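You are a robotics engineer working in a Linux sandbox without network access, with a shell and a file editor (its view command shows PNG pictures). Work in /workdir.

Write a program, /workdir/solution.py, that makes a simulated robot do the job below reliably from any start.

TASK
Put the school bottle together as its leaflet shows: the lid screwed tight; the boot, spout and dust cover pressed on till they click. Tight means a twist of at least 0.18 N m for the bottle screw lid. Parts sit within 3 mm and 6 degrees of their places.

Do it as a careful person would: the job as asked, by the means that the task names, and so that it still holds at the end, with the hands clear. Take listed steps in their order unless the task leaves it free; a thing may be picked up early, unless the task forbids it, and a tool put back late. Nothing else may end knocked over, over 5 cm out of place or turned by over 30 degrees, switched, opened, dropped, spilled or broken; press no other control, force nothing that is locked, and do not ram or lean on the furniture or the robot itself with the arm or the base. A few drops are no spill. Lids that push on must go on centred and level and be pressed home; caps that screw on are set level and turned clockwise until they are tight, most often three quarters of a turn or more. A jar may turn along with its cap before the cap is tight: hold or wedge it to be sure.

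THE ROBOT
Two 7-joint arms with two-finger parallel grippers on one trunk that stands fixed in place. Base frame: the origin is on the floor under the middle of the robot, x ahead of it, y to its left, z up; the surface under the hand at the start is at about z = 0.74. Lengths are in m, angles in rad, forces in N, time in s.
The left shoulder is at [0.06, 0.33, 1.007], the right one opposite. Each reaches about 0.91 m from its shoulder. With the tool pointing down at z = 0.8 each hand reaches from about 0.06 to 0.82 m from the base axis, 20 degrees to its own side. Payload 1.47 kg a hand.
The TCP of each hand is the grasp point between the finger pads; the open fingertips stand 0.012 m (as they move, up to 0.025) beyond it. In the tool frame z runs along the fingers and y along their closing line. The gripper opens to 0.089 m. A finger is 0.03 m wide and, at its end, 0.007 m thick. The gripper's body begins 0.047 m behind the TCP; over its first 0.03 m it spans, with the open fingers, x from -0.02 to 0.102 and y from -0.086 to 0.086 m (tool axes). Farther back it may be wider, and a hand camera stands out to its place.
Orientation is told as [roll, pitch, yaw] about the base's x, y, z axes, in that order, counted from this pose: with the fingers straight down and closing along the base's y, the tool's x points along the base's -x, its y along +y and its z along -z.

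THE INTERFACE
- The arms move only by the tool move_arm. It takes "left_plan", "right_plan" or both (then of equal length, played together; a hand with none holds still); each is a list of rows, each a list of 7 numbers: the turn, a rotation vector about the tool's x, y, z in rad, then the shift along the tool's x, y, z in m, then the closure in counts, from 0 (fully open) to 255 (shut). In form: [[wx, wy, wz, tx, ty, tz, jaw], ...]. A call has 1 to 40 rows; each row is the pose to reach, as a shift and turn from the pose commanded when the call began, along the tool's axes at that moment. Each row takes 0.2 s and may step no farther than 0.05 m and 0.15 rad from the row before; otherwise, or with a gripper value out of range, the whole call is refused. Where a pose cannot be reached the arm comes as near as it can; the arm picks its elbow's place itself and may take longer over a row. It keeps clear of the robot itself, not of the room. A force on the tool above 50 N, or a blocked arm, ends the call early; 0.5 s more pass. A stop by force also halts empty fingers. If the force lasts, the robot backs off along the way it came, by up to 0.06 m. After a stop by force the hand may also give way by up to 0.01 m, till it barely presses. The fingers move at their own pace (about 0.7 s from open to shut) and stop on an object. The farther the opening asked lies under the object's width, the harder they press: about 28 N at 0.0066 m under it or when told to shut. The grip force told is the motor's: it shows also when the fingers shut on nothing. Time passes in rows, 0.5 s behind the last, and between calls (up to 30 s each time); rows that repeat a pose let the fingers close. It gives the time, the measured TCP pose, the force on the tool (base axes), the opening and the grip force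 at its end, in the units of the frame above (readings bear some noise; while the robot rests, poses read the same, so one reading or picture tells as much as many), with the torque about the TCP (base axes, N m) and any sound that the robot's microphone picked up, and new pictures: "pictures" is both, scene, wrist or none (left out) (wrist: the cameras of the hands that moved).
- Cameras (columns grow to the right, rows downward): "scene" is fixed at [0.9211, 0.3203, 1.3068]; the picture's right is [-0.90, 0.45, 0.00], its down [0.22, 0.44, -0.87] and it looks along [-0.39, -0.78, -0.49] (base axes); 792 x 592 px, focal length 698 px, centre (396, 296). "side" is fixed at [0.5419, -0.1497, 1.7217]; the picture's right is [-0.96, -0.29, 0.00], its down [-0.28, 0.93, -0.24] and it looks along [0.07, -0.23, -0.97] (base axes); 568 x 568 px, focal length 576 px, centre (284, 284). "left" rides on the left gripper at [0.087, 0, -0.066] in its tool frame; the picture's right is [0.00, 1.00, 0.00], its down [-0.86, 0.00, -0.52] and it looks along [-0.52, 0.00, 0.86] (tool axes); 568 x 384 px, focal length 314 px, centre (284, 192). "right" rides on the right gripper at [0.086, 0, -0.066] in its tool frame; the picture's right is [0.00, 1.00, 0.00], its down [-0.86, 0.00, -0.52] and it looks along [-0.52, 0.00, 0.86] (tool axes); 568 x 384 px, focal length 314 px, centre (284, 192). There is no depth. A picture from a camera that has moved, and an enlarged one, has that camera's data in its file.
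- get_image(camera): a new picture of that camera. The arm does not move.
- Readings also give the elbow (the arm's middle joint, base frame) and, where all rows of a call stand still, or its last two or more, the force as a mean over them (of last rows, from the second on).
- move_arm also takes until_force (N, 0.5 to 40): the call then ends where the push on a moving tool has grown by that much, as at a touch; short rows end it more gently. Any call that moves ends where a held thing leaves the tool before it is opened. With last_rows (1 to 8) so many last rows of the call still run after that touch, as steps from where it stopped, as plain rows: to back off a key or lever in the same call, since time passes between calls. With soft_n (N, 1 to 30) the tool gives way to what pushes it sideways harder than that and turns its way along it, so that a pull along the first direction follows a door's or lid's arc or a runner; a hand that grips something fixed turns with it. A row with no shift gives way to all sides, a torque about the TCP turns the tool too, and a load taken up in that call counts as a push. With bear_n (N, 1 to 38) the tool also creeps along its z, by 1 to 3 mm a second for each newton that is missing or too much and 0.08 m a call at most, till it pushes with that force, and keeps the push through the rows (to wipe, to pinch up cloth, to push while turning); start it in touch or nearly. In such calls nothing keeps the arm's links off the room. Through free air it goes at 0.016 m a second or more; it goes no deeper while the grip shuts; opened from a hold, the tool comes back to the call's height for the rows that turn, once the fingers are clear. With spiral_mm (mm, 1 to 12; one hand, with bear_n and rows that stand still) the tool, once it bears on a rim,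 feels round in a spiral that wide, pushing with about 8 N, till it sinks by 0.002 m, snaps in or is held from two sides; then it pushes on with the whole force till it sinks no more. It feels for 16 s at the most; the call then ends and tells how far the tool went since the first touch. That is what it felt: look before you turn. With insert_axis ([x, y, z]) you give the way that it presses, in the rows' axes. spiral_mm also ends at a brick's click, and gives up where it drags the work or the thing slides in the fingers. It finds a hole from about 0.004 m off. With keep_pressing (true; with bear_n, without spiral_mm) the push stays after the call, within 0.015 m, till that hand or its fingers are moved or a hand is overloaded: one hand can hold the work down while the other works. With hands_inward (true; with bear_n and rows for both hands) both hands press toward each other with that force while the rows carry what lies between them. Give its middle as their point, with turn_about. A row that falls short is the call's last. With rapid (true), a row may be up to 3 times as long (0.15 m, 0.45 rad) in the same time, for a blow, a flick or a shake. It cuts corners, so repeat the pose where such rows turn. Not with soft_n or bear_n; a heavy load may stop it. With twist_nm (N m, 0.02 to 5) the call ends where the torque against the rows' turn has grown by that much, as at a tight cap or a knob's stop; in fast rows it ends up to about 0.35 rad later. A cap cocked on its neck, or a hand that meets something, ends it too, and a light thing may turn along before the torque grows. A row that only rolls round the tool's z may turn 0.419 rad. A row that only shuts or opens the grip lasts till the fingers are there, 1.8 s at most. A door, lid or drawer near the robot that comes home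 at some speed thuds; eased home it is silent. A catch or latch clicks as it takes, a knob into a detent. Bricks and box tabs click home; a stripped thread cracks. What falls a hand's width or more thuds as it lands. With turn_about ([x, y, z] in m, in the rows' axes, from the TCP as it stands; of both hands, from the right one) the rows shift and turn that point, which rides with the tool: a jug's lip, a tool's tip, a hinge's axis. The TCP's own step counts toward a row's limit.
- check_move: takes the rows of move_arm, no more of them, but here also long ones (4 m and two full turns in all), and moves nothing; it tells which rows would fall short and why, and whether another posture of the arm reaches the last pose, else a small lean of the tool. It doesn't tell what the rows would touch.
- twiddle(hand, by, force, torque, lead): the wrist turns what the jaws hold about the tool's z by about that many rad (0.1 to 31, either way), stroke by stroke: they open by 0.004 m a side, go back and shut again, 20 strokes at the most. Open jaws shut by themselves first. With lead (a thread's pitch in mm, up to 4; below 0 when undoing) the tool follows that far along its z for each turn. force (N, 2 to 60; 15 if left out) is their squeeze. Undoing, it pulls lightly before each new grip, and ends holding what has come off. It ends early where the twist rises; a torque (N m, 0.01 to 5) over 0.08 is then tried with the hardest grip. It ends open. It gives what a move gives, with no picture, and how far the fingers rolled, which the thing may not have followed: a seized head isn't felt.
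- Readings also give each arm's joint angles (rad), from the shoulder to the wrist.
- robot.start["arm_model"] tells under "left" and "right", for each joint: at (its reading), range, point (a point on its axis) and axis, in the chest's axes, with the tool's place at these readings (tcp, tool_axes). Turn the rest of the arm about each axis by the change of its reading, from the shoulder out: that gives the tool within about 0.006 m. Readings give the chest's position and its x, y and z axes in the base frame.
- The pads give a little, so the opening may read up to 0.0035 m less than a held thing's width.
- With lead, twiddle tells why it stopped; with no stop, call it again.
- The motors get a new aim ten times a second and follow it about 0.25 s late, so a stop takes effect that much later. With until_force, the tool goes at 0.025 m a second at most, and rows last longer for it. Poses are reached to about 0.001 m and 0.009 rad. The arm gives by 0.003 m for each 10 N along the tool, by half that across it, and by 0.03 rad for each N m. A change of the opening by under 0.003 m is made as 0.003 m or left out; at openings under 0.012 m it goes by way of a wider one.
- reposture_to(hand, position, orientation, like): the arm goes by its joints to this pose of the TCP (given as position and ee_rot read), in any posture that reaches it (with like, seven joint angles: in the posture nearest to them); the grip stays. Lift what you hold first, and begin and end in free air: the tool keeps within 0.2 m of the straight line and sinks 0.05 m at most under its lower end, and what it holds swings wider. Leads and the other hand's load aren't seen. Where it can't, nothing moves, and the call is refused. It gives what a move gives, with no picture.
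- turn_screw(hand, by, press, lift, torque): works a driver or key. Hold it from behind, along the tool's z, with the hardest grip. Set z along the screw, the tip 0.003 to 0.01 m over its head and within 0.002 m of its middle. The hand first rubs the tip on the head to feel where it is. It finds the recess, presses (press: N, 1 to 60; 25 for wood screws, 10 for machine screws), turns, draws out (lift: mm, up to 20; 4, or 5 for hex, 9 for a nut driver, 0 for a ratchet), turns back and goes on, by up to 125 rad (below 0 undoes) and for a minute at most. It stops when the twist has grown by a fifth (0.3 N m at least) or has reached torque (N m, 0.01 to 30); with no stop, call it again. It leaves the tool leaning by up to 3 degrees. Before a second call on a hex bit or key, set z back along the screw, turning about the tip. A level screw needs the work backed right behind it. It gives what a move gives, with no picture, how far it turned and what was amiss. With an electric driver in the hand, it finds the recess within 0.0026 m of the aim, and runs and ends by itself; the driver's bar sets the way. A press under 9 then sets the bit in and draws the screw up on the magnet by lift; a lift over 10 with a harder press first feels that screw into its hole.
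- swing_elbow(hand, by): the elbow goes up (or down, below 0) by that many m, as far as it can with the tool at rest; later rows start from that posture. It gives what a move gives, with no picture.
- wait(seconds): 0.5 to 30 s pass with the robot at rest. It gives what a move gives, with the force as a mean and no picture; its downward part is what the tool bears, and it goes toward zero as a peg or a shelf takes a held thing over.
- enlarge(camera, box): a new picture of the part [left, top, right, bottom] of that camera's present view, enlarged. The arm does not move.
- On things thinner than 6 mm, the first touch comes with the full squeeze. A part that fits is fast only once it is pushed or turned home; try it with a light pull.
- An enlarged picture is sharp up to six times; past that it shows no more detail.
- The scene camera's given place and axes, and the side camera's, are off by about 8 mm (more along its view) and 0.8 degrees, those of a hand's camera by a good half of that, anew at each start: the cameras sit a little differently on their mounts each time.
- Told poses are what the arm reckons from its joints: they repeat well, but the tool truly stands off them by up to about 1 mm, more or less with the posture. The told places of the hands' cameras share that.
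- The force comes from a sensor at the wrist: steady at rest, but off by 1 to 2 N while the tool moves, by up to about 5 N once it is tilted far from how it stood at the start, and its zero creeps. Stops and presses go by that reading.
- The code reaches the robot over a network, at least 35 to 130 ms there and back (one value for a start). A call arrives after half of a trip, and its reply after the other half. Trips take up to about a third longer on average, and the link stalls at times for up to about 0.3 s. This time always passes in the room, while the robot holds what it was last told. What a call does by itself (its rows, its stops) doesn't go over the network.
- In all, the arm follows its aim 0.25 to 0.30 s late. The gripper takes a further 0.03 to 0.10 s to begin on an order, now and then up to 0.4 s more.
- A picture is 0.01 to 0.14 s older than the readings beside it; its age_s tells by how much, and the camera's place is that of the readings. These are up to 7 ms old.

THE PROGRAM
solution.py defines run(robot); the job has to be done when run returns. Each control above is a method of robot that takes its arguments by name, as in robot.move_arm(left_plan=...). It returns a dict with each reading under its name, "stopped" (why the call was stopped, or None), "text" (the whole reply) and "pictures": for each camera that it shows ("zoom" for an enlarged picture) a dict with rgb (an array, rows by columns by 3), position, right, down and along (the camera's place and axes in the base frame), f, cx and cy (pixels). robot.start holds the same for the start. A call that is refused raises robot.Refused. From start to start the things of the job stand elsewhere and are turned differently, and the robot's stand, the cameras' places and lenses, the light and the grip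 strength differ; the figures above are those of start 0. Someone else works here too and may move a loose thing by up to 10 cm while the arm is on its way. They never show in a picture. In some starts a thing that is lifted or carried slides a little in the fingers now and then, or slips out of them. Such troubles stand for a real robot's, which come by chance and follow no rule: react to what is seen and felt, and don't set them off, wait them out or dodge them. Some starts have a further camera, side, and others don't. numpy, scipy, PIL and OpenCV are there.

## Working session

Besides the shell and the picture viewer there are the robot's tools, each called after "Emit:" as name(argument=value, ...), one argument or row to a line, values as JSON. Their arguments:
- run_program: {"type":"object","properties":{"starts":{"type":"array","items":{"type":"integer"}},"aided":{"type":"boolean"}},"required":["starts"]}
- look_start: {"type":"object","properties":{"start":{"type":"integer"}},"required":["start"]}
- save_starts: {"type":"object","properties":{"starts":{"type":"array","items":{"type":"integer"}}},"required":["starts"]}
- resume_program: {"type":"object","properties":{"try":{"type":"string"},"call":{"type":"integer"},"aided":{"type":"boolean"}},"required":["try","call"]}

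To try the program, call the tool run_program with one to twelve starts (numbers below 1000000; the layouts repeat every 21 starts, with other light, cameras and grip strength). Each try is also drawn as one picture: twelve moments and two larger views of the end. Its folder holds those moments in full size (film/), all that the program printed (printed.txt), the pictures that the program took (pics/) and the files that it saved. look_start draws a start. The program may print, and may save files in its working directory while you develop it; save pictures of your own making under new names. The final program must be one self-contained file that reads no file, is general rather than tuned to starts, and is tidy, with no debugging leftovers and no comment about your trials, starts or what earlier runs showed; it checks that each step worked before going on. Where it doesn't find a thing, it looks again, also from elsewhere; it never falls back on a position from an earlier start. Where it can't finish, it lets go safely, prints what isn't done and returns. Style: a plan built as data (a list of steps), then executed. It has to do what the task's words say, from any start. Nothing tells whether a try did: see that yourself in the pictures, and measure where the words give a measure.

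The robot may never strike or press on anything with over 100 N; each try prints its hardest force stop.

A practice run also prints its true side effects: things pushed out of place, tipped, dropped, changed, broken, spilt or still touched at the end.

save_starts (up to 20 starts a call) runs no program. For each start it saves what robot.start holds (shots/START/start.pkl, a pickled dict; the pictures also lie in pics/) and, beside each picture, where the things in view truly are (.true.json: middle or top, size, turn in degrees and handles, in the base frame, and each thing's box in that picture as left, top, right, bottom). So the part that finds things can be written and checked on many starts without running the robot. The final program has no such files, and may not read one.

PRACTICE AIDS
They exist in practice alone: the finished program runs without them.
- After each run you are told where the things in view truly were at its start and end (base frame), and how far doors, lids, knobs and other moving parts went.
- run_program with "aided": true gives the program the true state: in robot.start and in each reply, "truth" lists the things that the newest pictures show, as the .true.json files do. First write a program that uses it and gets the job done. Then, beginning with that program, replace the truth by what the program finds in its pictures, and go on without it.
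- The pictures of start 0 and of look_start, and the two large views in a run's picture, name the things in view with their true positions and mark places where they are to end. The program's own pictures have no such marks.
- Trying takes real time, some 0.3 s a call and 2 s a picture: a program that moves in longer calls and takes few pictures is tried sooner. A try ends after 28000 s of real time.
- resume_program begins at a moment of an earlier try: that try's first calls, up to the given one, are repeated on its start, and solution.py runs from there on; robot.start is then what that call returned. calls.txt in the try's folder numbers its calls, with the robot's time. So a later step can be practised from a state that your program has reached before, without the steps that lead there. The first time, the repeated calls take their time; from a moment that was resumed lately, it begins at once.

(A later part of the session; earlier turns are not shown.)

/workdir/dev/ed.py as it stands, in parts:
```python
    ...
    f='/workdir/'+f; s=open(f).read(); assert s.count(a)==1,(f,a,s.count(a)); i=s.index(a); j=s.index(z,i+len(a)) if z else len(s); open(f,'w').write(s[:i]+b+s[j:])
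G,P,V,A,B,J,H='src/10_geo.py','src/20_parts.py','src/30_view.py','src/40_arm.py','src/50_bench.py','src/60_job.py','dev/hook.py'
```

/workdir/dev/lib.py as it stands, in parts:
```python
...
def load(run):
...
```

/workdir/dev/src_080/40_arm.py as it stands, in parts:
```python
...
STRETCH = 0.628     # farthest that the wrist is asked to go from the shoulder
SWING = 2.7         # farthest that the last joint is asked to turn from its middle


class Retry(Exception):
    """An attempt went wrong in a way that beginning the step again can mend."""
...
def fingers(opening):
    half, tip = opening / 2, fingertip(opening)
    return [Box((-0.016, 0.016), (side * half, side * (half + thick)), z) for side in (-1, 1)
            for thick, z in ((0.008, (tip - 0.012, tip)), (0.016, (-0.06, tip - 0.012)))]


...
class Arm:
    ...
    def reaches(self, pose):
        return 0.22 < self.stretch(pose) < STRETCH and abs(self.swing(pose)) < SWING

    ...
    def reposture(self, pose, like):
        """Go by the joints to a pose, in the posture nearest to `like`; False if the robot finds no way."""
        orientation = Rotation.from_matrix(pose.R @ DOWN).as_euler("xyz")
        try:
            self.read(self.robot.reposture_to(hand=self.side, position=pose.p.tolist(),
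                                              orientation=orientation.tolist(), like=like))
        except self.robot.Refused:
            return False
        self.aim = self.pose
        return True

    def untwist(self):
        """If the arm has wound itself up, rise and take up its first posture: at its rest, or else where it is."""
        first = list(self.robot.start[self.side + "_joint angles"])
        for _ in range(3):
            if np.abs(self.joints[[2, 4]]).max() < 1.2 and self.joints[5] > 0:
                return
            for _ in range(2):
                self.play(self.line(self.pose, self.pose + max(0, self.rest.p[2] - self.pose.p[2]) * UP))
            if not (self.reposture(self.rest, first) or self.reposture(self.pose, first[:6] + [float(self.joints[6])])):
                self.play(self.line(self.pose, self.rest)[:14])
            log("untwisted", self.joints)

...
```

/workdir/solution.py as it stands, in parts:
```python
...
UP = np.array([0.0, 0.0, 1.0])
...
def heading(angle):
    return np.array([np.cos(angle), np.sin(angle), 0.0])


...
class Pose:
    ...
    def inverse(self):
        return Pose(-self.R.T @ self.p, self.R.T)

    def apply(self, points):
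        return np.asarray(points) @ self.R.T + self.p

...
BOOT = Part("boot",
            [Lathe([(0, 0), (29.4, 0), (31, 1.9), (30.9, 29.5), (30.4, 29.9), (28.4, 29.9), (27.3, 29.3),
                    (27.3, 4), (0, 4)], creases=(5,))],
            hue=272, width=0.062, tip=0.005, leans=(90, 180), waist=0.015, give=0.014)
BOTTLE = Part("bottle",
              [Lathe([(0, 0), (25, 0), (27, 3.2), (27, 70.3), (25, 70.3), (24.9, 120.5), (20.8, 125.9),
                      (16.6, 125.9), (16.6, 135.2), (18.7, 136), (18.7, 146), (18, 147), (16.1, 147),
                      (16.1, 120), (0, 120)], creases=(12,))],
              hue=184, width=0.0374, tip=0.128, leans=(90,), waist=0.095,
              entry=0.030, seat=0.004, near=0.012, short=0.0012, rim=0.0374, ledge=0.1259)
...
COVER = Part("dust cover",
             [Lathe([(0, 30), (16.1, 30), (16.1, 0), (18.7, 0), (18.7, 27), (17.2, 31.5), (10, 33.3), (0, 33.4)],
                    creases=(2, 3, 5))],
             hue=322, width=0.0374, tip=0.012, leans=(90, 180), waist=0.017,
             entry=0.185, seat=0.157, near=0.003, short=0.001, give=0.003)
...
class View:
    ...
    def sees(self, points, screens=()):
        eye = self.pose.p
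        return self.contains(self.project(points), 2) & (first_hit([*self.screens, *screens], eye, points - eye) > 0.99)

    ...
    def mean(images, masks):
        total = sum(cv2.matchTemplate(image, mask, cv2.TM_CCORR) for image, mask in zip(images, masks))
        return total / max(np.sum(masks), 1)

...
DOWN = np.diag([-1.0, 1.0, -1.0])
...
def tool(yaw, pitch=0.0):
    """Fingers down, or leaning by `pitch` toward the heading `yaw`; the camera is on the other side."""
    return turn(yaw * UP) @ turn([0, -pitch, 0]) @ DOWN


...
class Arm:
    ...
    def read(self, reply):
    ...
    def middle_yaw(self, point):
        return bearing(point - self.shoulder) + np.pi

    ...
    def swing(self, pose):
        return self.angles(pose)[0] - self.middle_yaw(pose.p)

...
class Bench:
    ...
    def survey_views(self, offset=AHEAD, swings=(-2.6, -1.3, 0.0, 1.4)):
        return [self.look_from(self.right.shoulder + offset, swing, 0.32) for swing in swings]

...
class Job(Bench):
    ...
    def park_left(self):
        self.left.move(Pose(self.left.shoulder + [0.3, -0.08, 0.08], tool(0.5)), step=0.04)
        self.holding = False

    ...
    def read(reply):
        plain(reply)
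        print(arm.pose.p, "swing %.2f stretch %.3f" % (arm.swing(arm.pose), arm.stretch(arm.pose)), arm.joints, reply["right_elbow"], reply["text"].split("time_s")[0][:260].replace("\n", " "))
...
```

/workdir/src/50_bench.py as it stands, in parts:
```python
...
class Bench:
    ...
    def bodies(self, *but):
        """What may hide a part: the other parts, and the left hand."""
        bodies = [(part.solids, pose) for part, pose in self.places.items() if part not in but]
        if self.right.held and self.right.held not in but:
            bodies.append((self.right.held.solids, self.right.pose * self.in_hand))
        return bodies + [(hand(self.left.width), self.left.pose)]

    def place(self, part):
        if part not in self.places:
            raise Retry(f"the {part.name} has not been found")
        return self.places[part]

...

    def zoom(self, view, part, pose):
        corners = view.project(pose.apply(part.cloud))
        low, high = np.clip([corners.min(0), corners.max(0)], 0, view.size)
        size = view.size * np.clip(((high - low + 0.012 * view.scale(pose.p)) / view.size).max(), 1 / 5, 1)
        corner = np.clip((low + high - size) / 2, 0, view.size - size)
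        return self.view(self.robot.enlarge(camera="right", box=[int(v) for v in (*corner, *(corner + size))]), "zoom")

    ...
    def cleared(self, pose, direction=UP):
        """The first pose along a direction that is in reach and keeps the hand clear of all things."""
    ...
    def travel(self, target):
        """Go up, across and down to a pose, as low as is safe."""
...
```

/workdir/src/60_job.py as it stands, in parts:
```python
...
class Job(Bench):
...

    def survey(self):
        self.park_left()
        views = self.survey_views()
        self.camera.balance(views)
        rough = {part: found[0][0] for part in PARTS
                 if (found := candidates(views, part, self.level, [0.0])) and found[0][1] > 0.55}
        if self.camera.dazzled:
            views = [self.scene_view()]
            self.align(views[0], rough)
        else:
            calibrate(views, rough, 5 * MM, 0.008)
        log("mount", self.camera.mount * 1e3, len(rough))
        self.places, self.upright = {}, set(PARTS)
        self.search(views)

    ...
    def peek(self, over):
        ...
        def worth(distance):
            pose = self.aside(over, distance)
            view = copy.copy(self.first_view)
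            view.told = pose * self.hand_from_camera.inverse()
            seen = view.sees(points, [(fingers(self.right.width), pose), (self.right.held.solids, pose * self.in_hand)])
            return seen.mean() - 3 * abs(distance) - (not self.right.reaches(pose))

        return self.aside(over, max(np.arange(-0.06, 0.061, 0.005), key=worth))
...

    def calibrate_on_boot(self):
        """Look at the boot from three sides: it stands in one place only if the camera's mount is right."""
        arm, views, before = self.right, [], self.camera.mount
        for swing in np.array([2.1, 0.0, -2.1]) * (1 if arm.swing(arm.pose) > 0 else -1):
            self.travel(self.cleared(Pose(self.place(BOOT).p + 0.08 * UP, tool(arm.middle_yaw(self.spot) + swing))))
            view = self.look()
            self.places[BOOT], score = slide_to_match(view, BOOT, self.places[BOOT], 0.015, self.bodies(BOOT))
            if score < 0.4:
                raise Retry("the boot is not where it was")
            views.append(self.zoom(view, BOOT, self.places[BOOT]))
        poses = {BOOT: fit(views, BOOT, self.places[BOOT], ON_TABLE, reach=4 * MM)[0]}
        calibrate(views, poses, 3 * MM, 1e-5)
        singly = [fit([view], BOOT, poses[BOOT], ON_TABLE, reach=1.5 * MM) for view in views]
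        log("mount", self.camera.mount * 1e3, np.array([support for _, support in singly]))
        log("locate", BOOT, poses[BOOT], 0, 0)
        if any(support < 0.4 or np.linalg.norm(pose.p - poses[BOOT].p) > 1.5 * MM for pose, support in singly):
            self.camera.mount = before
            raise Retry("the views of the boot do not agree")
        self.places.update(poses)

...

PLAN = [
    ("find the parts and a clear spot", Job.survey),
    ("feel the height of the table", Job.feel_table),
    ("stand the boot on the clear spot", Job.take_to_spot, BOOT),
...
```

Emit:
run_program(
  starts=[60024,60023],
)

```text
start 60024: the program ran to its end; ended at 8 s after 6 calls; force stops 0; side effects: none; picture: runs/082_start60024/film.png
truly, at the start (base frame, m): bottle boot middle [0.667, -0.358, 0.755], turned -107.0 degrees; grip band middle [0.63, -0.483, 0.751], turned -71.0 degrees; carry loop middle [0.492, -0.337, 0.744], turned -100.0 degrees; fruit basket insert middle [0.769, -0.287, 0.771], turned -43.0 degrees; school bottle middle [0.725, -0.18, 0.813], turned -165.0 degrees; bottle screw lid middle [0.543, -0.447, 0.755], turned -127.0 degrees; drinking spout middle [0.567, -0.256, 0.752], turned -126.0 degrees; dust cover middle [0.604, -0.309, 0.757], turned -136.0 degrees; green felt marker middle [0.302, -0.588, 0.748], turned -41.0 degrees; pink felt marker middle [0.338, -0.624, 0.748], turned -48.0 degrees
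truly, at the end (base frame, m): bottle boot middle [0.667, -0.358, 0.755], turned -107.0 degrees; grip band middle [0.63, -0.483, 0.751], turned -71.0 degrees; carry loop middle [0.492, -0.337, 0.744], turned -100.0 degrees; fruit basket insert middle [0.769, -0.287, 0.771], turned -43.0 degrees; school bottle middle [0.725, -0.18, 0.813], turned -165.0 degrees; bottle screw lid middle [0.543, -0.447, 0.755], turned -127.0 degrees; drinking spout middle [0.567, -0.256, 0.752], turned -126.0 degrees; dust cover middle [0.604, -0.309, 0.757], turned -136.0 degrees; packed supply bin middle [0.673, 0.43, 0.906], turned -51.0 degrees; pink felt marker middle [0.338, -0.624, 0.748], turned -48.0 degrees; green felt marker middle [0.302, -0.588, 0.748], turned -41.0 degrees; red felt marker middle [0.383, -0.668, 0.748], turned -43.0 degrees; backpack middle [0.632, 0.379, 0.796], turned 135.0 degrees; blue felt marker middle [0.419, -0.705, 0.748], turned -49.0 degrees
shoulder [ 0.06  -0.33   1.007] chest [-0.0001, 0.0, 1.0071] joints [ 1.414 -1.108 -0.719  2.162 -0.668  1.887 -2.342] [ 0.357 -0.335  1.09 ]
ranges [[-3.05433, 3.05433], [-2.02458, 2.05949], [-3.05433, 3.05433], [-0.05236, 3.15905], [-3.05433, 3.05433], [-1.65806, 3.10669], [-3.05433, 3.05433]]
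[ 0.519 -0.392  1.091] swing -2.46 stretch 0.510 [ 1.869 -1.101 -1.058  1.646 -1.011  1.984 -3.067] [0.1771, -0.555, 1.1621] 
[ 0.518 -0.391  1.059] swing -2.47 stretch 0.488 [ 1.831 -1.15  -1.084  1.747 -1.037  1.929 -3.044] [0.1707, -0.5671, 1.149] 
[ 0.518 -0.391  1.059] swing -2.47 stretch 0.488 [ 1.833 -1.15  -1.084  1.747 -1.037  1.927 -3.044] [0.1707, -0.5671, 1.149] 
[ 0.532 -0.397  1.06 ] swing -2.32 stretch 0.500 [ 2.258 -1.616 -0.663  1.653 -1.543  2.477 -3.058] [0.2721, -0.5371, 1.035] 
the right arm fell short

start 60023: the program ran to its end; ended at 19 s after 14 calls; force stops 0; side effects: none; picture: runs/082_start60023/film.png
truly, at the start (base frame, m): bottle boot middle [0.619, -0.41, 0.755], turned -120.0 degrees; grip band middle [0.687, -0.478, 0.751], turned -34.0 degrees; carry loop middle [0.441, -0.411, 0.744], turned -95.0 degrees; fruit basket insert middle [0.711, -0.332, 0.771], turned -63.0 degrees; school bottle middle [0.696, -0.173, 0.813], turned -152.0 degrees; bottle screw lid middle [0.515, -0.493, 0.755], turned -108.0 degrees; drinking spout middle [0.791, -0.259, 0.752], turned -121.0 degrees; dust cover middle [0.538, -0.3, 0.757], turned -123.0 degrees; green felt marker middle [0.302, -0.588, 0.748], turned -41.0 degrees; pink felt marker middle [0.338, -0.624, 0.748], turned -48.0 degrees; red felt marker middle [0.383, -0.668, 0.748], turned -43.0 degrees; blue felt marker middle [0.419, -0.705, 0.748], turned -49.0 degrees; purple marker cap middle [0.194, -0.648, 0.759], turned -45.0 degrees; yellow marker cap middle [0.238, -0.691, 0.759], turned -45.0 degrees
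truly, at the end (base frame, m): bottle boot middle [0.619, -0.41, 0.755], turned -120.0 degrees; grip band middle [0.687, -0.478, 0.751], turned -34.0 degrees; carry loop middle [0.441, -0.411, 0.744], turned -95.0 degrees; fruit basket insert middle [0.711, -0.332, 0.771], turned -63.0 degrees; school bottle middle [0.696, -0.173, 0.813], turned -152.0 degrees; bottle screw lid middle [0.515, -0.493, 0.755], turned -108.0 degrees; drinking spout middle [0.791, -0.259, 0.752], turned -121.0 degrees; dust cover middle [0.538, -0.3, 0.757], turned -123.0 degrees; backpack middle [0.632, 0.379, 0.796], turned 135.0 degrees
shoulder [ 0.06  -0.33   1.007] chest [0.0, 0.0, 1.0069] joints [-1.138 -0.443  0.552  2.042  0.232  1.491  2.491] [ 0.396 -0.482  1.09 ]
ranges [[-3.05433, 3.05433], [-2.02458, 2.05949], [-3.05433, 3.05433], [-0.05236, 3.15905], [-3.05433, 3.05433], [-1.65806, 3.10669], [-3.05433, 3.05433]]
[ 0.519 -0.391  1.09 ] swing -2.47 stretch 0.510 [-0.986 -0.072  0.819  1.742  0.054  1.452  2.428] [0.1001, -0.321, 1.3019] 
[ 0.518 -0.391  1.059] swing -2.46 stretch 0.487 [-0.977 -0.094  0.806  1.848  0.07   1.353  2.407] [0.096, -0.3159, 1.302] 
[ 0.518 -0.391  1.059] swing -2.46 stretch 0.487 [-0.979 -0.094  0.806  1.848  0.072  1.353  2.407] [0.096, -0.3159, 1.302] 
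[ 0.651 -0.445  1.059] swing -1.11 stretch 0.607 [-0.709  0.614  0.866  1.11  -0.456  1.606  1.344] [0.2351, -0.4277, 1.2271] 
[ 0.652 -0.445  1.06 ] swing -1.11 stretch 0.607 [-0.709  0.614  0.866  1.108 -0.456  1.606  1.346] [0.2351, -0.4277, 1.2271] 
[ 0.683 -0.33   1.06 ] swing 0.00 stretch 0.624 [-0.496  0.787  1.058  0.923 -0.672  1.721  0.281] [0.28, -0.3971, 1.196] 
[ 0.683 -0.33   1.06 ] swing 0.00 stretch 0.624 [-0.499  0.785  1.059  0.927 -0.672  1.719  0.281] [0.28, -0.398, 1.1961] 
[ 0.641 -0.213  1.06 ] swing 1.20 stretch 0.597 [-0.531  0.768  1.318  1.169 -0.745  1.689 -0.819] [0.269, -0.3941, 1.2089] 
[ 0.641 -0.213  1.06 ] swing 1.20 stretch 0.597 [-0.532  0.768  1.316  1.168 -0.745  1.689 -0.817] [0.269, -0.3941, 1.2089]
```

```bash
cd /workdir; cp dev/final_081.py solution.py; cat > dev/t8.py <<'E'
import glob,pickle,numpy as np
np.set_printoptions(precision=2,suppress=True,linewidth=200)
R=[];N=[]
for f in glob.glob('shots/*/start.pkl'):
    s=pickle.load(open(f,'rb')); N.append(int(f.split('/')[1]))
    R.append(np.r_[s['right_joint angles'],s['right_position'],s['right_ee_rot'][2],s['left_joint angles'],s['left_position'],s['left_ee_rot'][2]])
R=np.array(R);N=np.array(N);print(len(R))
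for nm,o in (('right',0),('left',11)):
    A=R[:,o:o+11]
    print(nm,'med',np.median(A,0));print('  min',A.min(0));print('  max',A.max(0))
    d=np.abs(A[:,:7]-np.median(A[:,:7],0)).max(1)
    for i in np.argsort(-d)[:7]: print('  ',N[i],N[i]%21,A[i])
E
python3 dev/t8.py; cat dev/hook.py | head -80
```

```text
160
right med [-1.12 -0.44  0.53  2.13  0.24  1.44  2.46  0.39 -0.48  1.06  0.  ]
  min [-1.44 -0.97  0.24  1.84  0.09  1.16  2.37  0.27 -0.55  0.98 -0.01]
  max [-0.85 -0.2   0.85  2.64  0.48  1.66  2.73  0.48 -0.36  1.09  0.  ]
   207 18 [-0.95 -0.97  0.44  2.54  0.36  1.52  2.43  0.29 -0.4   1.02  0.  ]
   18 18 [-1.   -0.97  0.35  2.43  0.29  1.66  2.37  0.27 -0.41  1.07 -0.  ]
   124 19 [-0.93 -0.96  0.38  2.64  0.31  1.44  2.4   0.28 -0.42  0.99  0.  ]
   140 14 [-0.96 -0.96  0.37  2.5   0.3   1.56  2.4   0.28 -0.41  1.04  0.  ]
   174 6 [-0.96 -0.93  0.44  2.53  0.35  1.49  2.43  0.3  -0.4   1.02  0.  ]
   9 9 [-0.99 -0.9   0.42  2.47  0.33  1.53  2.4   0.3  -0.42  1.04  0.  ]
   187 19 [-0.85 -0.88  0.55  2.58  0.42  1.38  2.58  0.33 -0.36  0.99  0.  ]
left med [ 0.65  0.18  0.15  1.61 -0.03  1.36 -2.36  0.46 -0.03  1.05  0.  ]
  min [ 0.14  0.02 -0.02  1.36 -0.21  1.18 -2.48  0.38 -0.09  0.98 -0.  ]
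  max [ 0.84  0.46  0.53  1.81  0.01  1.51 -2.24  0.55  0.02  1.09  0.  ]
   199 10 [ 0.14  0.42  0.53  1.5  -0.21  1.28 -2.44  0.55  0.02  0.98  0.  ]
   108 3 [ 0.14  0.36  0.53  1.46 -0.18  1.37 -2.46  0.54  0.02  1.02  0.  ]
   12 12 [ 0.23  0.38  0.46  1.5  -0.17  1.3  -2.44  0.54  0.01  1.    0.  ]
   195 6 [ 0.29  0.28  0.4   1.4  -0.11  1.48 -2.46  0.51  0.01  1.07  0.  ]
   206 17 [ 0.34  0.46  0.37  1.41 -0.17  1.3  -2.42  0.55 -0.02  0.98  0.  ]
   202 13 [ 0.35  0.27  0.35  1.62 -0.1   1.27 -2.43  0.5  -0.    1.    0.  ]
   136 10 [ 0.38  0.29  0.33  1.64 -0.1   1.23 -2.42  0.5  -0.01  0.98  0.  ]


import pickle as _pk, traceback as _tb, time as _time
_TN={'bottle boot':BOOT,'school bottle':BOTTLE,'grip band':BAND,'carry loop':LOOP,'fruit basket insert':BASKET,'bottle screw lid':LID,'drinking spout':SPOUT,'dust cover':COVER}
_S=dict(truth={},n=0,pics=[],lines=[],t=0,k=0)
def _fmt(x):
    if isinstance(x,Part): return x.name
    if isinstance(x,Pose): return _fmt(x.p*1e3)+('' if x.lean<.002 else ' lean %.1f'%np.degrees(x.lean))
    if isinstance(x,np.ndarray): return '['+' '.join('%.*f'%(1 if np.abs(x).max()>3 else 2,v) for v in x.ravel())+']'
    if isinstance(x,(float,np.floating)): return '%.4f'%x if abs(x)<.1 else '%.2f'%x
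    if isinstance(x,str) and '\n' in x: return ' | '.join(l[:200] for l in x.split('\n') if l.startswith(('left_joint','right_joint','left_elbow')) or not l.startswith(("left_","right_","chest","time_s","stops so")))
    return str(x)[:160]
def _true(part):
    t=_S['truth'].get(part if part in PARTS else BOTTLE)
    if not t: return ''
    a=np.radians(t['yaw']); p=np.array(t['centre'])-(0.012*heading(a) if part is LOOP else 0)
    return ' T[%.0f %.0f %.0f] tilt %s'%(p[0]*1e3,p[1]*1e3,t['foot_top_z'][0]*1e3,t['tilt'])
_RESUME=None
def _work(j): return j.work and [(q.name,v.p,v.R) for q,v in j.work.members.items()]
def _state(j):
    d={k:v for k,v in vars(j).items() if isinstance(v,(bool,int,float,np.ndarray,np.floating,str))}
    return dict(dz=(j.camera.dazzled,j.scene_camera.mount),upright=[q.name for q in j.upright],plain=d,places={q.name:(v.p,v.R) for q,v in j.places.items()},work=_work(j),mount=j.camera.mount,cast=j.camera.cast,opening=(j.right.opening,j.left.opening),start=_S['start'])
def log(*a):
    if a[0]=='==': _S.setdefault('states',{})[_S['n']]=dict(_state(_S['job']),text=a[1])
    parts=[x for x in a if isinstance(x,Part)]
    a=a+((_S['job'].right.joints,) if a[0]=='==' else ())
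    _S['lines'].append('%3d/%-3d '%(_S['n'],len(_S['pics']))+' '.join(_fmt(x) for x in a)+(_true(parts[0]) if parts and a[0] in('locate','search','inspect','load','perched') else ''))
class _Proxy:
    def __init__(s,r): s._r=r; s.start=r.start; s.Refused=r.Refused
    def __getattr__(s,name):
        f=getattr(s._r,name)
        def call(**k):
            r=f(**k); _S['n']+=1
            if r.get('truth') is not None and r.get('pictures'): _S['truth']={_TN[t['name']]:t for t in r['truth'] if t['name'] in _TN}
            for cam,p in (r.get('pictures') or {}).items():
                j=_S['job']
                _S['pics'].append(dict(n=_S['n'],cam=k.get('camera'),kind=cam,pic={**p,'rgb':cv2.imencode('.png',p['rgb'])[1]},read={q:v for q,v in r.items() if q not in('pictures','text')},hand=1,work=_work(j),width=j.right.width,hfc=(j.hand_from_camera.p,j.hand_from_camera.R),mount=j.camera.mount.copy(),cast=j.camera.cast,level=j.level,places={q.name:(v.p,v.R) for q,v in j.places.items()},held=j.right.held and (j.right.held.name,j.in_hand.p,j.in_hand.R)))
            t=r.get('text','')
            odd=[l[:200] for l in t.split('\n') if l.startswith('heard') or 'reach' in l or 'clear of' in l]
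            if r.get('stopped') and 'as much as was asked' not in r['stopped']: odd.append(r['stopped'][:200])
            if odd: log('   !',*odd,np.array(r.get('right_joint angles',[0])))
            return r
        return call
_init=Job.__init__
def _init2(s,robot):
    _S['start']={**robot.start,'pictures':{'right':robot.start['pictures']['right']}} if not _RESUME else _RESUME['start']
    if _RESUME: robot.start=_RESUME['start']
    _init(s,robot); _S['job']=s
    if _RESUME:
        r=robot.wait(seconds=.5); N={q.name:q for q in PARTS}
        for arm,o in zip((s.right,s.left),_RESUME['opening']): arm.read(r); arm.aim=arm.pose; arm.opening=o
        for k,(n,p,R) in enumerate(_RESUME['work'] or []): s.work=s.work.plus(N[n],Pose(p,R)) if k else N[n]
        if s.work: N[s.work.name]=s.work
        vars(s).update(_RESUME['plain']); s.places={N[k]:Pose(*v) for k,v in _RESUME['places'].items()}
        s.upright={N[k] for k in _RESUME['upright'] if k in N}
        s.camera.mount,s.camera.cast=_RESUME['mount'],_RESUME['cast']; s.camera.dazzled,s.scene_camera.mount=_RESUME.get('dz',(False,np.zeros(6)))
        del PLAN[:[p[0] for p in PLAN].index(_RESUME['text'])]
Job.__init__=_init2
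_run=run
def run(robot):
    t=_time.process_time()
    try: _run(_Proxy(robot))
    except Exception: log(_tb.format_exc()[-900:].replace('\n',' | ')); print(_tb.format_exc()[-500:])
    finally:
        open('log.txt','w').write('\n'.join(_S['lines'])+'\ncpu %.0f\n'%(_time.process_time()-t)); _pk.dump(_S['pics'],open('pics.pkl','wb')); _pk.dump(_S.get('states'),open('states.pkl','wb'))
```

```bash
cd /workdir; python3 - <<'E'
s=open('dev/final_081.py').read()
s=s[:s.index('def run(robot):')]+'''
def run(robot):
    job = Job(robot)
    arm = job.right
    np.set_printoptions(precision=2, suppress=True, linewidth=200)
    P = [-1.1, -0.5, 0.5, 2.2, 0.25, 1.45, 2.5]
    job.park_left()
    mid = Pose(arm.rest.p, tool(arm.middle_yaw(arm.rest.p)))
    for name, pose, like in (("rest", arm.rest, P), ("mid", mid, P[:6] + [-0.4]), ("rest", arm.rest, P)):
        try:
            arm.read(robot.reposture_to(hand="right", position=pose.p.tolist(), orientation=Rotation.from_matrix(pose.R @ DOWN).as_euler("xyz").tolist(), like=like))
            print(name, arm.pose.p, arm.swing(arm.pose), arm.joints)
        except robot.Refused as e:
            print(name, "refused", e)
    arm.aim = arm.pose
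    try:
        job.survey_views(); print("surveyed", arm.joints)
    except Retry as e:
        print(e)
'''
open('solution.py','w').write(s)
E
```

```text
(no output)
```

Emit:
run_program(
  starts=[60024,60023],
)

```text
start 60024: the program ran to its end; ended at 33 s after 17 calls; force stops 0; side effects: none; picture: runs/083_start60024/film.png
truly, at the start (base frame, m): bottle boot middle [0.667, -0.358, 0.755], turned -107.0 degrees; grip band middle [0.63, -0.483, 0.751], turned -71.0 degrees; carry loop middle [0.492, -0.337, 0.744], turned -100.0 degrees; fruit basket insert middle [0.769, -0.287, 0.771], turned -43.0 degrees; school bottle middle [0.725, -0.18, 0.813], turned -165.0 degrees; bottle screw lid middle [0.543, -0.447, 0.755], turned -127.0 degrees; drinking spout middle [0.567, -0.256, 0.752], turned -126.0 degrees; dust cover middle [0.604, -0.309, 0.757], turned -136.0 degrees; green felt marker middle [0.302, -0.588, 0.748], turned -41.0 degrees; pink felt marker middle [0.338, -0.624, 0.748], turned -48.0 degrees
truly, at the end (base frame, m): bottle boot middle [0.667, -0.358, 0.755], turned -107.0 degrees; grip band middle [0.63, -0.483, 0.751], turned -71.0 degrees; carry loop middle [0.492, -0.337, 0.744], turned -100.0 degrees; fruit basket insert middle [0.769, -0.287, 0.771], turned -43.0 degrees; school bottle middle [0.725, -0.18, 0.813], turned -165.0 degrees; bottle screw lid middle [0.543, -0.447, 0.755], turned -127.0 degrees; drinking spout middle [0.567, -0.256, 0.752], turned -126.0 degrees; dust cover middle [0.604, -0.309, 0.757], turned -136.0 degrees; packed supply bin middle [0.673, 0.43, 0.906], turned -51.0 degrees; backpack middle [0.632, 0.379, 0.796], turned 135.0 degrees
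rest [ 0.39 -0.38  1.09] -2.9904935348270048 [-1.01 -0.64  0.6   2.14  0.34  1.55  2.63]
mid [ 0.39 -0.38  1.09] 0.0034377470406781185 [-1.04 -0.64  0.62  2.14  0.36  1.56 -0.38]
rest [ 0.39 -0.38  1.09] -2.989645741983907 [-1.01 -0.63  0.61  2.14  0.34  1.55  2.63]
surveyed [-0.54  0.79  1.35  1.17 -0.77  1.71 -0.81]

start 60023: the program ran to its end; ended at 29 s after 17 calls; force stops 0; side effects: none; picture: runs/083_start60023/film.png
truly, at the start (base frame, m): bottle boot middle [0.619, -0.41, 0.755], turned -120.0 degrees; grip band middle [0.687, -0.478, 0.751], turned -34.0 degrees; carry loop middle [0.441, -0.411, 0.744], turned -95.0 degrees; fruit basket insert middle [0.711, -0.332, 0.771], turned -63.0 degrees; school bottle middle [0.696, -0.173, 0.813], turned -152.0 degrees; bottle screw lid middle [0.515, -0.493, 0.755], turned -108.0 degrees; drinking spout middle [0.791, -0.259, 0.752], turned -121.0 degrees; dust cover middle [0.538, -0.3, 0.757], turned -123.0 degrees; green felt marker middle [0.302, -0.588, 0.748], turned -41.0 degrees; pink felt marker middle [0.338, -0.624, 0.748], turned -48.0 degrees; red felt marker middle [0.383, -0.668, 0.748], turned -43.0 degrees; blue felt marker middle [0.419, -0.705, 0.748], turned -49.0 degrees; purple marker cap middle [0.194, -0.648, 0.759], turned -45.0 degrees; yellow marker cap middle [0.238, -0.691, 0.759], turned -45.0 degrees
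truly, at the end (base frame, m): bottle boot middle [0.619, -0.41, 0.755], turned -120.0 degrees; grip band middle [0.687, -0.478, 0.751], turned -34.0 degrees; carry loop middle [0.441, -0.411, 0.744], turned -95.0 degrees; fruit basket insert middle [0.711, -0.332, 0.771], turned -63.0 degrees; school bottle middle [0.696, -0.173, 0.813], turned -152.0 degrees; bottle screw lid middle [0.515, -0.493, 0.755], turned -108.0 degrees; drinking spout middle [0.791, -0.259, 0.752], turned -121.0 degrees; dust cover middle [0.538, -0.3, 0.757], turned -123.0 degrees; backpack middle [0.632, 0.379, 0.796], turned 135.0 degrees
rest [ 0.39 -0.38  1.09] -2.9915572529472385 [-1.02 -0.64  0.61  2.14  0.35  1.55  2.63]
mid [ 0.39 -0.38  1.09] 0.0031435631571721245 [-0.94 -0.61  0.56  2.15  0.31  1.53 -0.33]
rest [ 0.39 -0.38  1.09] -2.989057796396331 [-1.01 -0.64  0.61  2.14  0.34  1.55  2.63]
surveyed [-0.54  0.77  1.33  1.18 -0.75  1.69 -0.81]
```

```bash
cd /workdir; python3 - <<'E'
def sub(f,a,b):
    s=open(f).read(); assert s.count(a)==1,(f,a); open(f,'w').write(s.replace(a,b))
A,B,J='src/40_arm.py','src/50_bench.py','src/60_job.py'
sub(A,'''turn from its middle
''','''turn from its middle
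POSTURE = [-1.0, -0.65, 0.6, 2.15, 0.35, 1.55, 2.6]    # the right arm's joints at its rest, with the elbow up
''')
sub(A,'''        """If the arm has wound itself up, rise and take up its first posture: at its rest, or else where it is."""
        first = list(self.robot.start[self.side + "_joint angles"])
''','''        """If the arm has wound itself up, rise and take up its usual posture: at its rest, or else where it is."""
''')
sub(A,'''            if not (self.reposture(self.rest, first) or self.reposture(self.pose, first[:6] + [float(self.joints[6])])):
''','''            if not (self.reposture(self.rest, POSTURE) or self.reposture(self.pose, [*POSTURE[:6], self.joints[6]])):
''')
sub(A,'''orientation=orientation.tolist(), like=like))''','''orientation=orientation.tolist(), like=list(map(float, like))))''')
sub(B,'''    def zoom(self, view, part, pose):
''','''    def in_sight(self, pose, points, screens):
        """The share of the points that the hand's camera would see with the tool at a pose."""
        view = copy.copy(self.first_view)
        view.told = pose * self.hand_from_camera.inverse()
        return view.sees(points, [(fingers(self.right.width), pose), *screens]).mean()

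    def zoom(self, view, part, pose):
''')
sub(J,'''            view = copy.copy(self.first_view)
            view.told = pose * self.hand_from_camera.inverse()
            seen = view.sees(points, [(fingers(self.right.width), pose), (self.right.held.solids, pose * self.in_hand)])
            return seen.mean() - 3 * abs(distance) - (not self.right.reaches(pose))
''','''            seen = self.in_sight(pose, points, [(self.right.held.solids, pose * self.in_hand)])
            return seen - 3 * abs(distance) - (not self.right.reaches(pose))
''')
sub(J,'''    def survey(self):
        self.park_left()
''','''    def get_ready(self):
        """Park the left arm, and give the right one the posture that its moves are planned for."""
        self.park_left()
        if not self.right.reposture(self.right.rest, POSTURE):
            raise Retry("the right arm finds no way to its rest")

    def survey(self):
''')
sub(J,'''PLAN = [
''','''PLAN = [
    ("bring the arms to their rest", Job.get_ready),
''')
sub(J,'''    def calibrate_on_boot(self):
''','''    def over_boot(self, swing):
        """A pose over the boot, with the last joint near `swing`, from which the other parts do not hide it."""
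        boot = self.place(BOOT)
        swings = [swing + more for more in (0, 0.25, -0.25, 0.5, -0.5, 0.75, -0.75, 1, -1) if abs(swing + more) < SWING]
        poses = [self.cleared(Pose(boot.p + 0.08 * UP, tool(self.right.middle_yaw(boot.p) + near))) for near in swings]
        return max(poses, key=lambda pose: min(0.95, self.in_sight(pose, boot.apply(BOOT.cloud), self.bodies(BOOT))))

    def calibrate_on_boot(self):
''')
sub(J,'''            self.travel(self.cleared(Pose(self.place(BOOT).p + 0.08 * UP, tool(arm.middle_yaw(self.spot) + swing))))
''','''            self.travel(self.over_boot(swing))
''')
E
cat > dev/t9.py <<'E'
exec(open('/workdir/dev/lib.py').read())
class Rb:
    start=pickle.load(open('/workdir/shots/2/start.pkl','rb'))
j=Job(Rb); j.right.width=j.right.opening=0.07
j.left.pose=Pose(j.left.shoulder+[0.3,-0.08,0.08],tool(.5))
for boot in ([.61,-.18],[.39,-.42],[.64,-.18]):
  for ang in (None,)+tuple(range(0,360,45)):
    b=np.r_[boot,.74]
    j.places={BOOT:Pose(b),BOTTLE:Pose(np.array([.694,-.155,.74]) if ang is None else b+.085*heading(np.radians(ang))),COVER:Pose(np.array([.558,-.291,.74]))}
    out=[]
    for s in (2.1,0,-2.1):
        t=time.time(); p=j.over_boot(s); out.append('%.2f h%.0f v%.2f'%(j.right.swing(p),(p.p[2]-.74)*1e3,j.in_sight(p,b+BOOT.cloud,j.bodies(BOOT))))
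    print(boot,ang,out,'%.2fs'%(time.time()-t))
E
python3 dev/t9.py; dev/build.sh final; awk 'length>120' solution.py | wc -l; grep -n "copy\." solution.py
```

```text
[0.61, -0.18] None ['2.10 h170 v1.00', '0.25 h110 v0.97', '-2.10 h160 v1.00'] 0.10s
[0.61, -0.18] 0 ['2.10 h110 v1.00', '0.25 h110 v1.00', '-2.10 h170 v1.00'] 0.10s
[0.61, -0.18] 45 ['2.10 h170 v1.00', '0.00 h110 v1.00', '-2.10 h90 v1.00'] 0.08s
[0.61, -0.18] 90 ['2.10 h130 v1.00', '0.00 h170 v1.00', '-2.10 h90 v1.00'] 0.06s
[0.61, -0.18] 135 ['2.60 h110 v1.00', '0.00 h170 v1.00', '-2.10 h170 v1.00'] 0.09s
[0.61, -0.18] 180 ['2.10 h110 v1.00', '0.00 h90 v1.00', '-2.10 h170 v1.00'] 0.12s
[0.61, -0.18] 225 ['2.10 h170 v1.00', '0.00 h90 v1.00', '-2.10 h110 v1.00'] 0.10s
[0.61, -0.18] 270 ['2.10 h130 v1.00', '0.00 h170 v1.00', '-2.35 h110 v1.00'] 0.07s
[0.61, -0.18] 315 ['2.10 h90 v1.00', '0.00 h170 v1.00', '-2.10 h170 v1.00'] 0.10s
[0.39, -0.42] None ['2.10 h80 v1.00', '0.00 h80 v1.00', '-2.10 h80 v1.00'] 0.03s
[0.39, -0.42] 0 ['2.10 h170 v1.00', '-0.25 h110 v1.00', '-2.10 h110 v1.00'] 0.09s
[0.39, -0.42] 45 ['2.10 h170 v1.00', '0.00 h170 v1.00', '-2.10 h90 v1.00'] 0.06s
[0.39, -0.42] 90 ['2.35 h110 v1.00', '0.00 h170 v1.00', '-2.10 h140 v1.00'] 0.08s
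[0.39, -0.42] 135 ['2.10 h110 v1.00', '0.00 h90 v1.00', '-2.10 h170 v1.00'] 0.11s
[0.39, -0.42] 180 ['2.10 h170 v1.00', '0.00 h90 v1.00', '-2.10 h110 v1.00'] 0.10s
[0.39, -0.42] 225 ['2.10 h170 v1.00', '0.00 h170 v1.00', '-1.60 h110 v1.00'] 0.08s
[0.39, -0.42] 270 ['2.10 h90 v1.00', '0.00 h170 v1.00', '-2.10 h140 v1.00'] 0.09s
[0.39, -0.42] 315 ['2.10 h90 v1.00', '0.00 h110 v1.00', '-2.10 h170 v1.00'] 0.11s
[0.64, -0.18] None ['2.10 h190 v1.00', '-0.75 h190 v0.97', '-2.10 h190 v1.00'] 0.14s
[0.64, -0.18] 0 ['2.10 h130 v1.00', '0.25 h110 v1.00', '-2.10 h170 v1.00'] 0.12s
[0.64, -0.18] 45 ['2.10 h170 v1.00', '0.00 h110 v1.00', '-2.10 h90 v1.00'] 0.09s
[0.64, -0.18] 90 ['2.10 h110 v1.00', '0.00 h170 v1.00', '-2.10 h90 v1.00'] 0.05s
[0.64, -0.18] 135 ['2.60 h110 v1.00', '0.00 h170 v1.00', '-2.10 h170 v1.00'] 0.09s
[0.64, -0.18] 180 ['2.10 h110 v1.00', '0.00 h90 v1.00', '-2.10 h170 v1.00'] 0.12s
[0.64, -0.18] 225 ['2.10 h170 v1.00', '0.00 h90 v1.00', '-2.10 h110 v1.00'] 0.10s
[0.64, -0.18] 270 ['2.10 h110 v1.00', '0.00 h170 v1.00', '-2.35 h110 v1.00'] 0.07s
[0.64, -0.18] 315 ['2.10 h90 v1.00', '0.00 h170 v1.00', '-2.10 h170 v1.00'] 0.10s
 1758 87954 solution.py
0
106:        solid = copy.copy(self)
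256:        part = copy.copy(self)
897:        view = copy.copy(self.first_view)
```

```bash
cd /workdir; python3 - <<'E'
def sub(f,a,b):
    s=open(f).read(); assert s.count(a)==1,(f,a); open(f,'w').write(s.replace(a,b))
J='src/60_job.py'
sub(J,'''        boot = self.place(BOOT)
        swings = [swing + more for more in (0, 0.25, -0.25, 0.5, -0.5, 0.75, -0.75, 1, -1) if abs(swing + more) < SWING]
        poses = [self.cleared(Pose(boot.p + 0.08 * UP, tool(self.right.middle_yaw(boot.p) + near))) for near in swings]
        return max(poses, key=lambda pose: min(0.95, self.in_sight(pose, boot.apply(BOOT.cloud), self.bodies(BOOT))))
''','''        boot, screens = self.place(BOOT), self.bodies(BOOT)
        swings = [swing + more for more in (0, 0.25, -0.25, 0.5, -0.5, 0.75, -0.75, 1, -1) if abs(swing + more) < SWING]
        poses = [self.cleared(Pose(boot.p + 0.08 * UP, tool(self.right.middle_yaw(boot.p) + near))) for near in swings]

        def worth(pose):
            beside = (pose + side * pose.R[:, 1] for side in (-0.01, 0.01))
            return min(0.95, *(self.in_sight(other, boot.apply(BOOT.cloud), screens) for other in beside))

        return max(poses, key=worth)
''')
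E
python3 dev/t9.py | head -12; dev/build.sh final; awk 'length>120' solution.py | wc -l; python3 -m pyflakes solution.py 2>&1 | head
```

```text
[0.61, -0.18] None ['2.10 h170 v1.00', '0.50 h110 v1.00', '-2.10 h160 v1.00'] 0.11s
[0.61, -0.18] 0 ['2.10 h110 v1.00', '0.25 h110 v1.00', '-2.10 h170 v1.00'] 0.12s
[0.61, -0.18] 45 ['2.10 h170 v1.00', '0.00 h110 v1.00', '-2.10 h90 v1.00'] 0.09s
[0.61, -0.18] 90 ['2.10 h130 v1.00', '0.00 h170 v1.00', '-2.10 h90 v1.00'] 0.07s
[0.61, -0.18] 135 ['2.60 h110 v1.00', '0.00 h170 v1.00', '-2.10 h170 v1.00'] 0.10s
[0.61, -0.18] 180 ['2.10 h110 v1.00', '0.00 h90 v1.00', '-2.10 h170 v1.00'] 0.13s
[0.61, -0.18] 225 ['2.10 h170 v1.00', '0.00 h90 v1.00', '-2.10 h110 v1.00'] 0.11s
[0.61, -0.18] 270 ['2.10 h130 v1.00', '0.00 h170 v1.00', '-2.35 h110 v1.00'] 0.08s
[0.61, -0.18] 315 ['2.10 h90 v1.00', '0.00 h170 v1.00', '-2.10 h170 v1.00'] 0.11s
[0.39, -0.42] None ['2.10 h80 v1.00', '0.00 h80 v1.00', '-2.10 h80 v1.00'] 0.04s
[0.39, -0.42] 0 ['2.10 h170 v1.00', '-0.25 h110 v1.00', '-2.10 h110 v1.00'] 0.10s
[0.39, -0.42] 45 ['2.10 h170 v1.00', '0.00 h170 v1.00', '-2.10 h90 v1.00'] 0.08s
 1763 88111 solution.py
0
python3.13: No module named pyflakes
```

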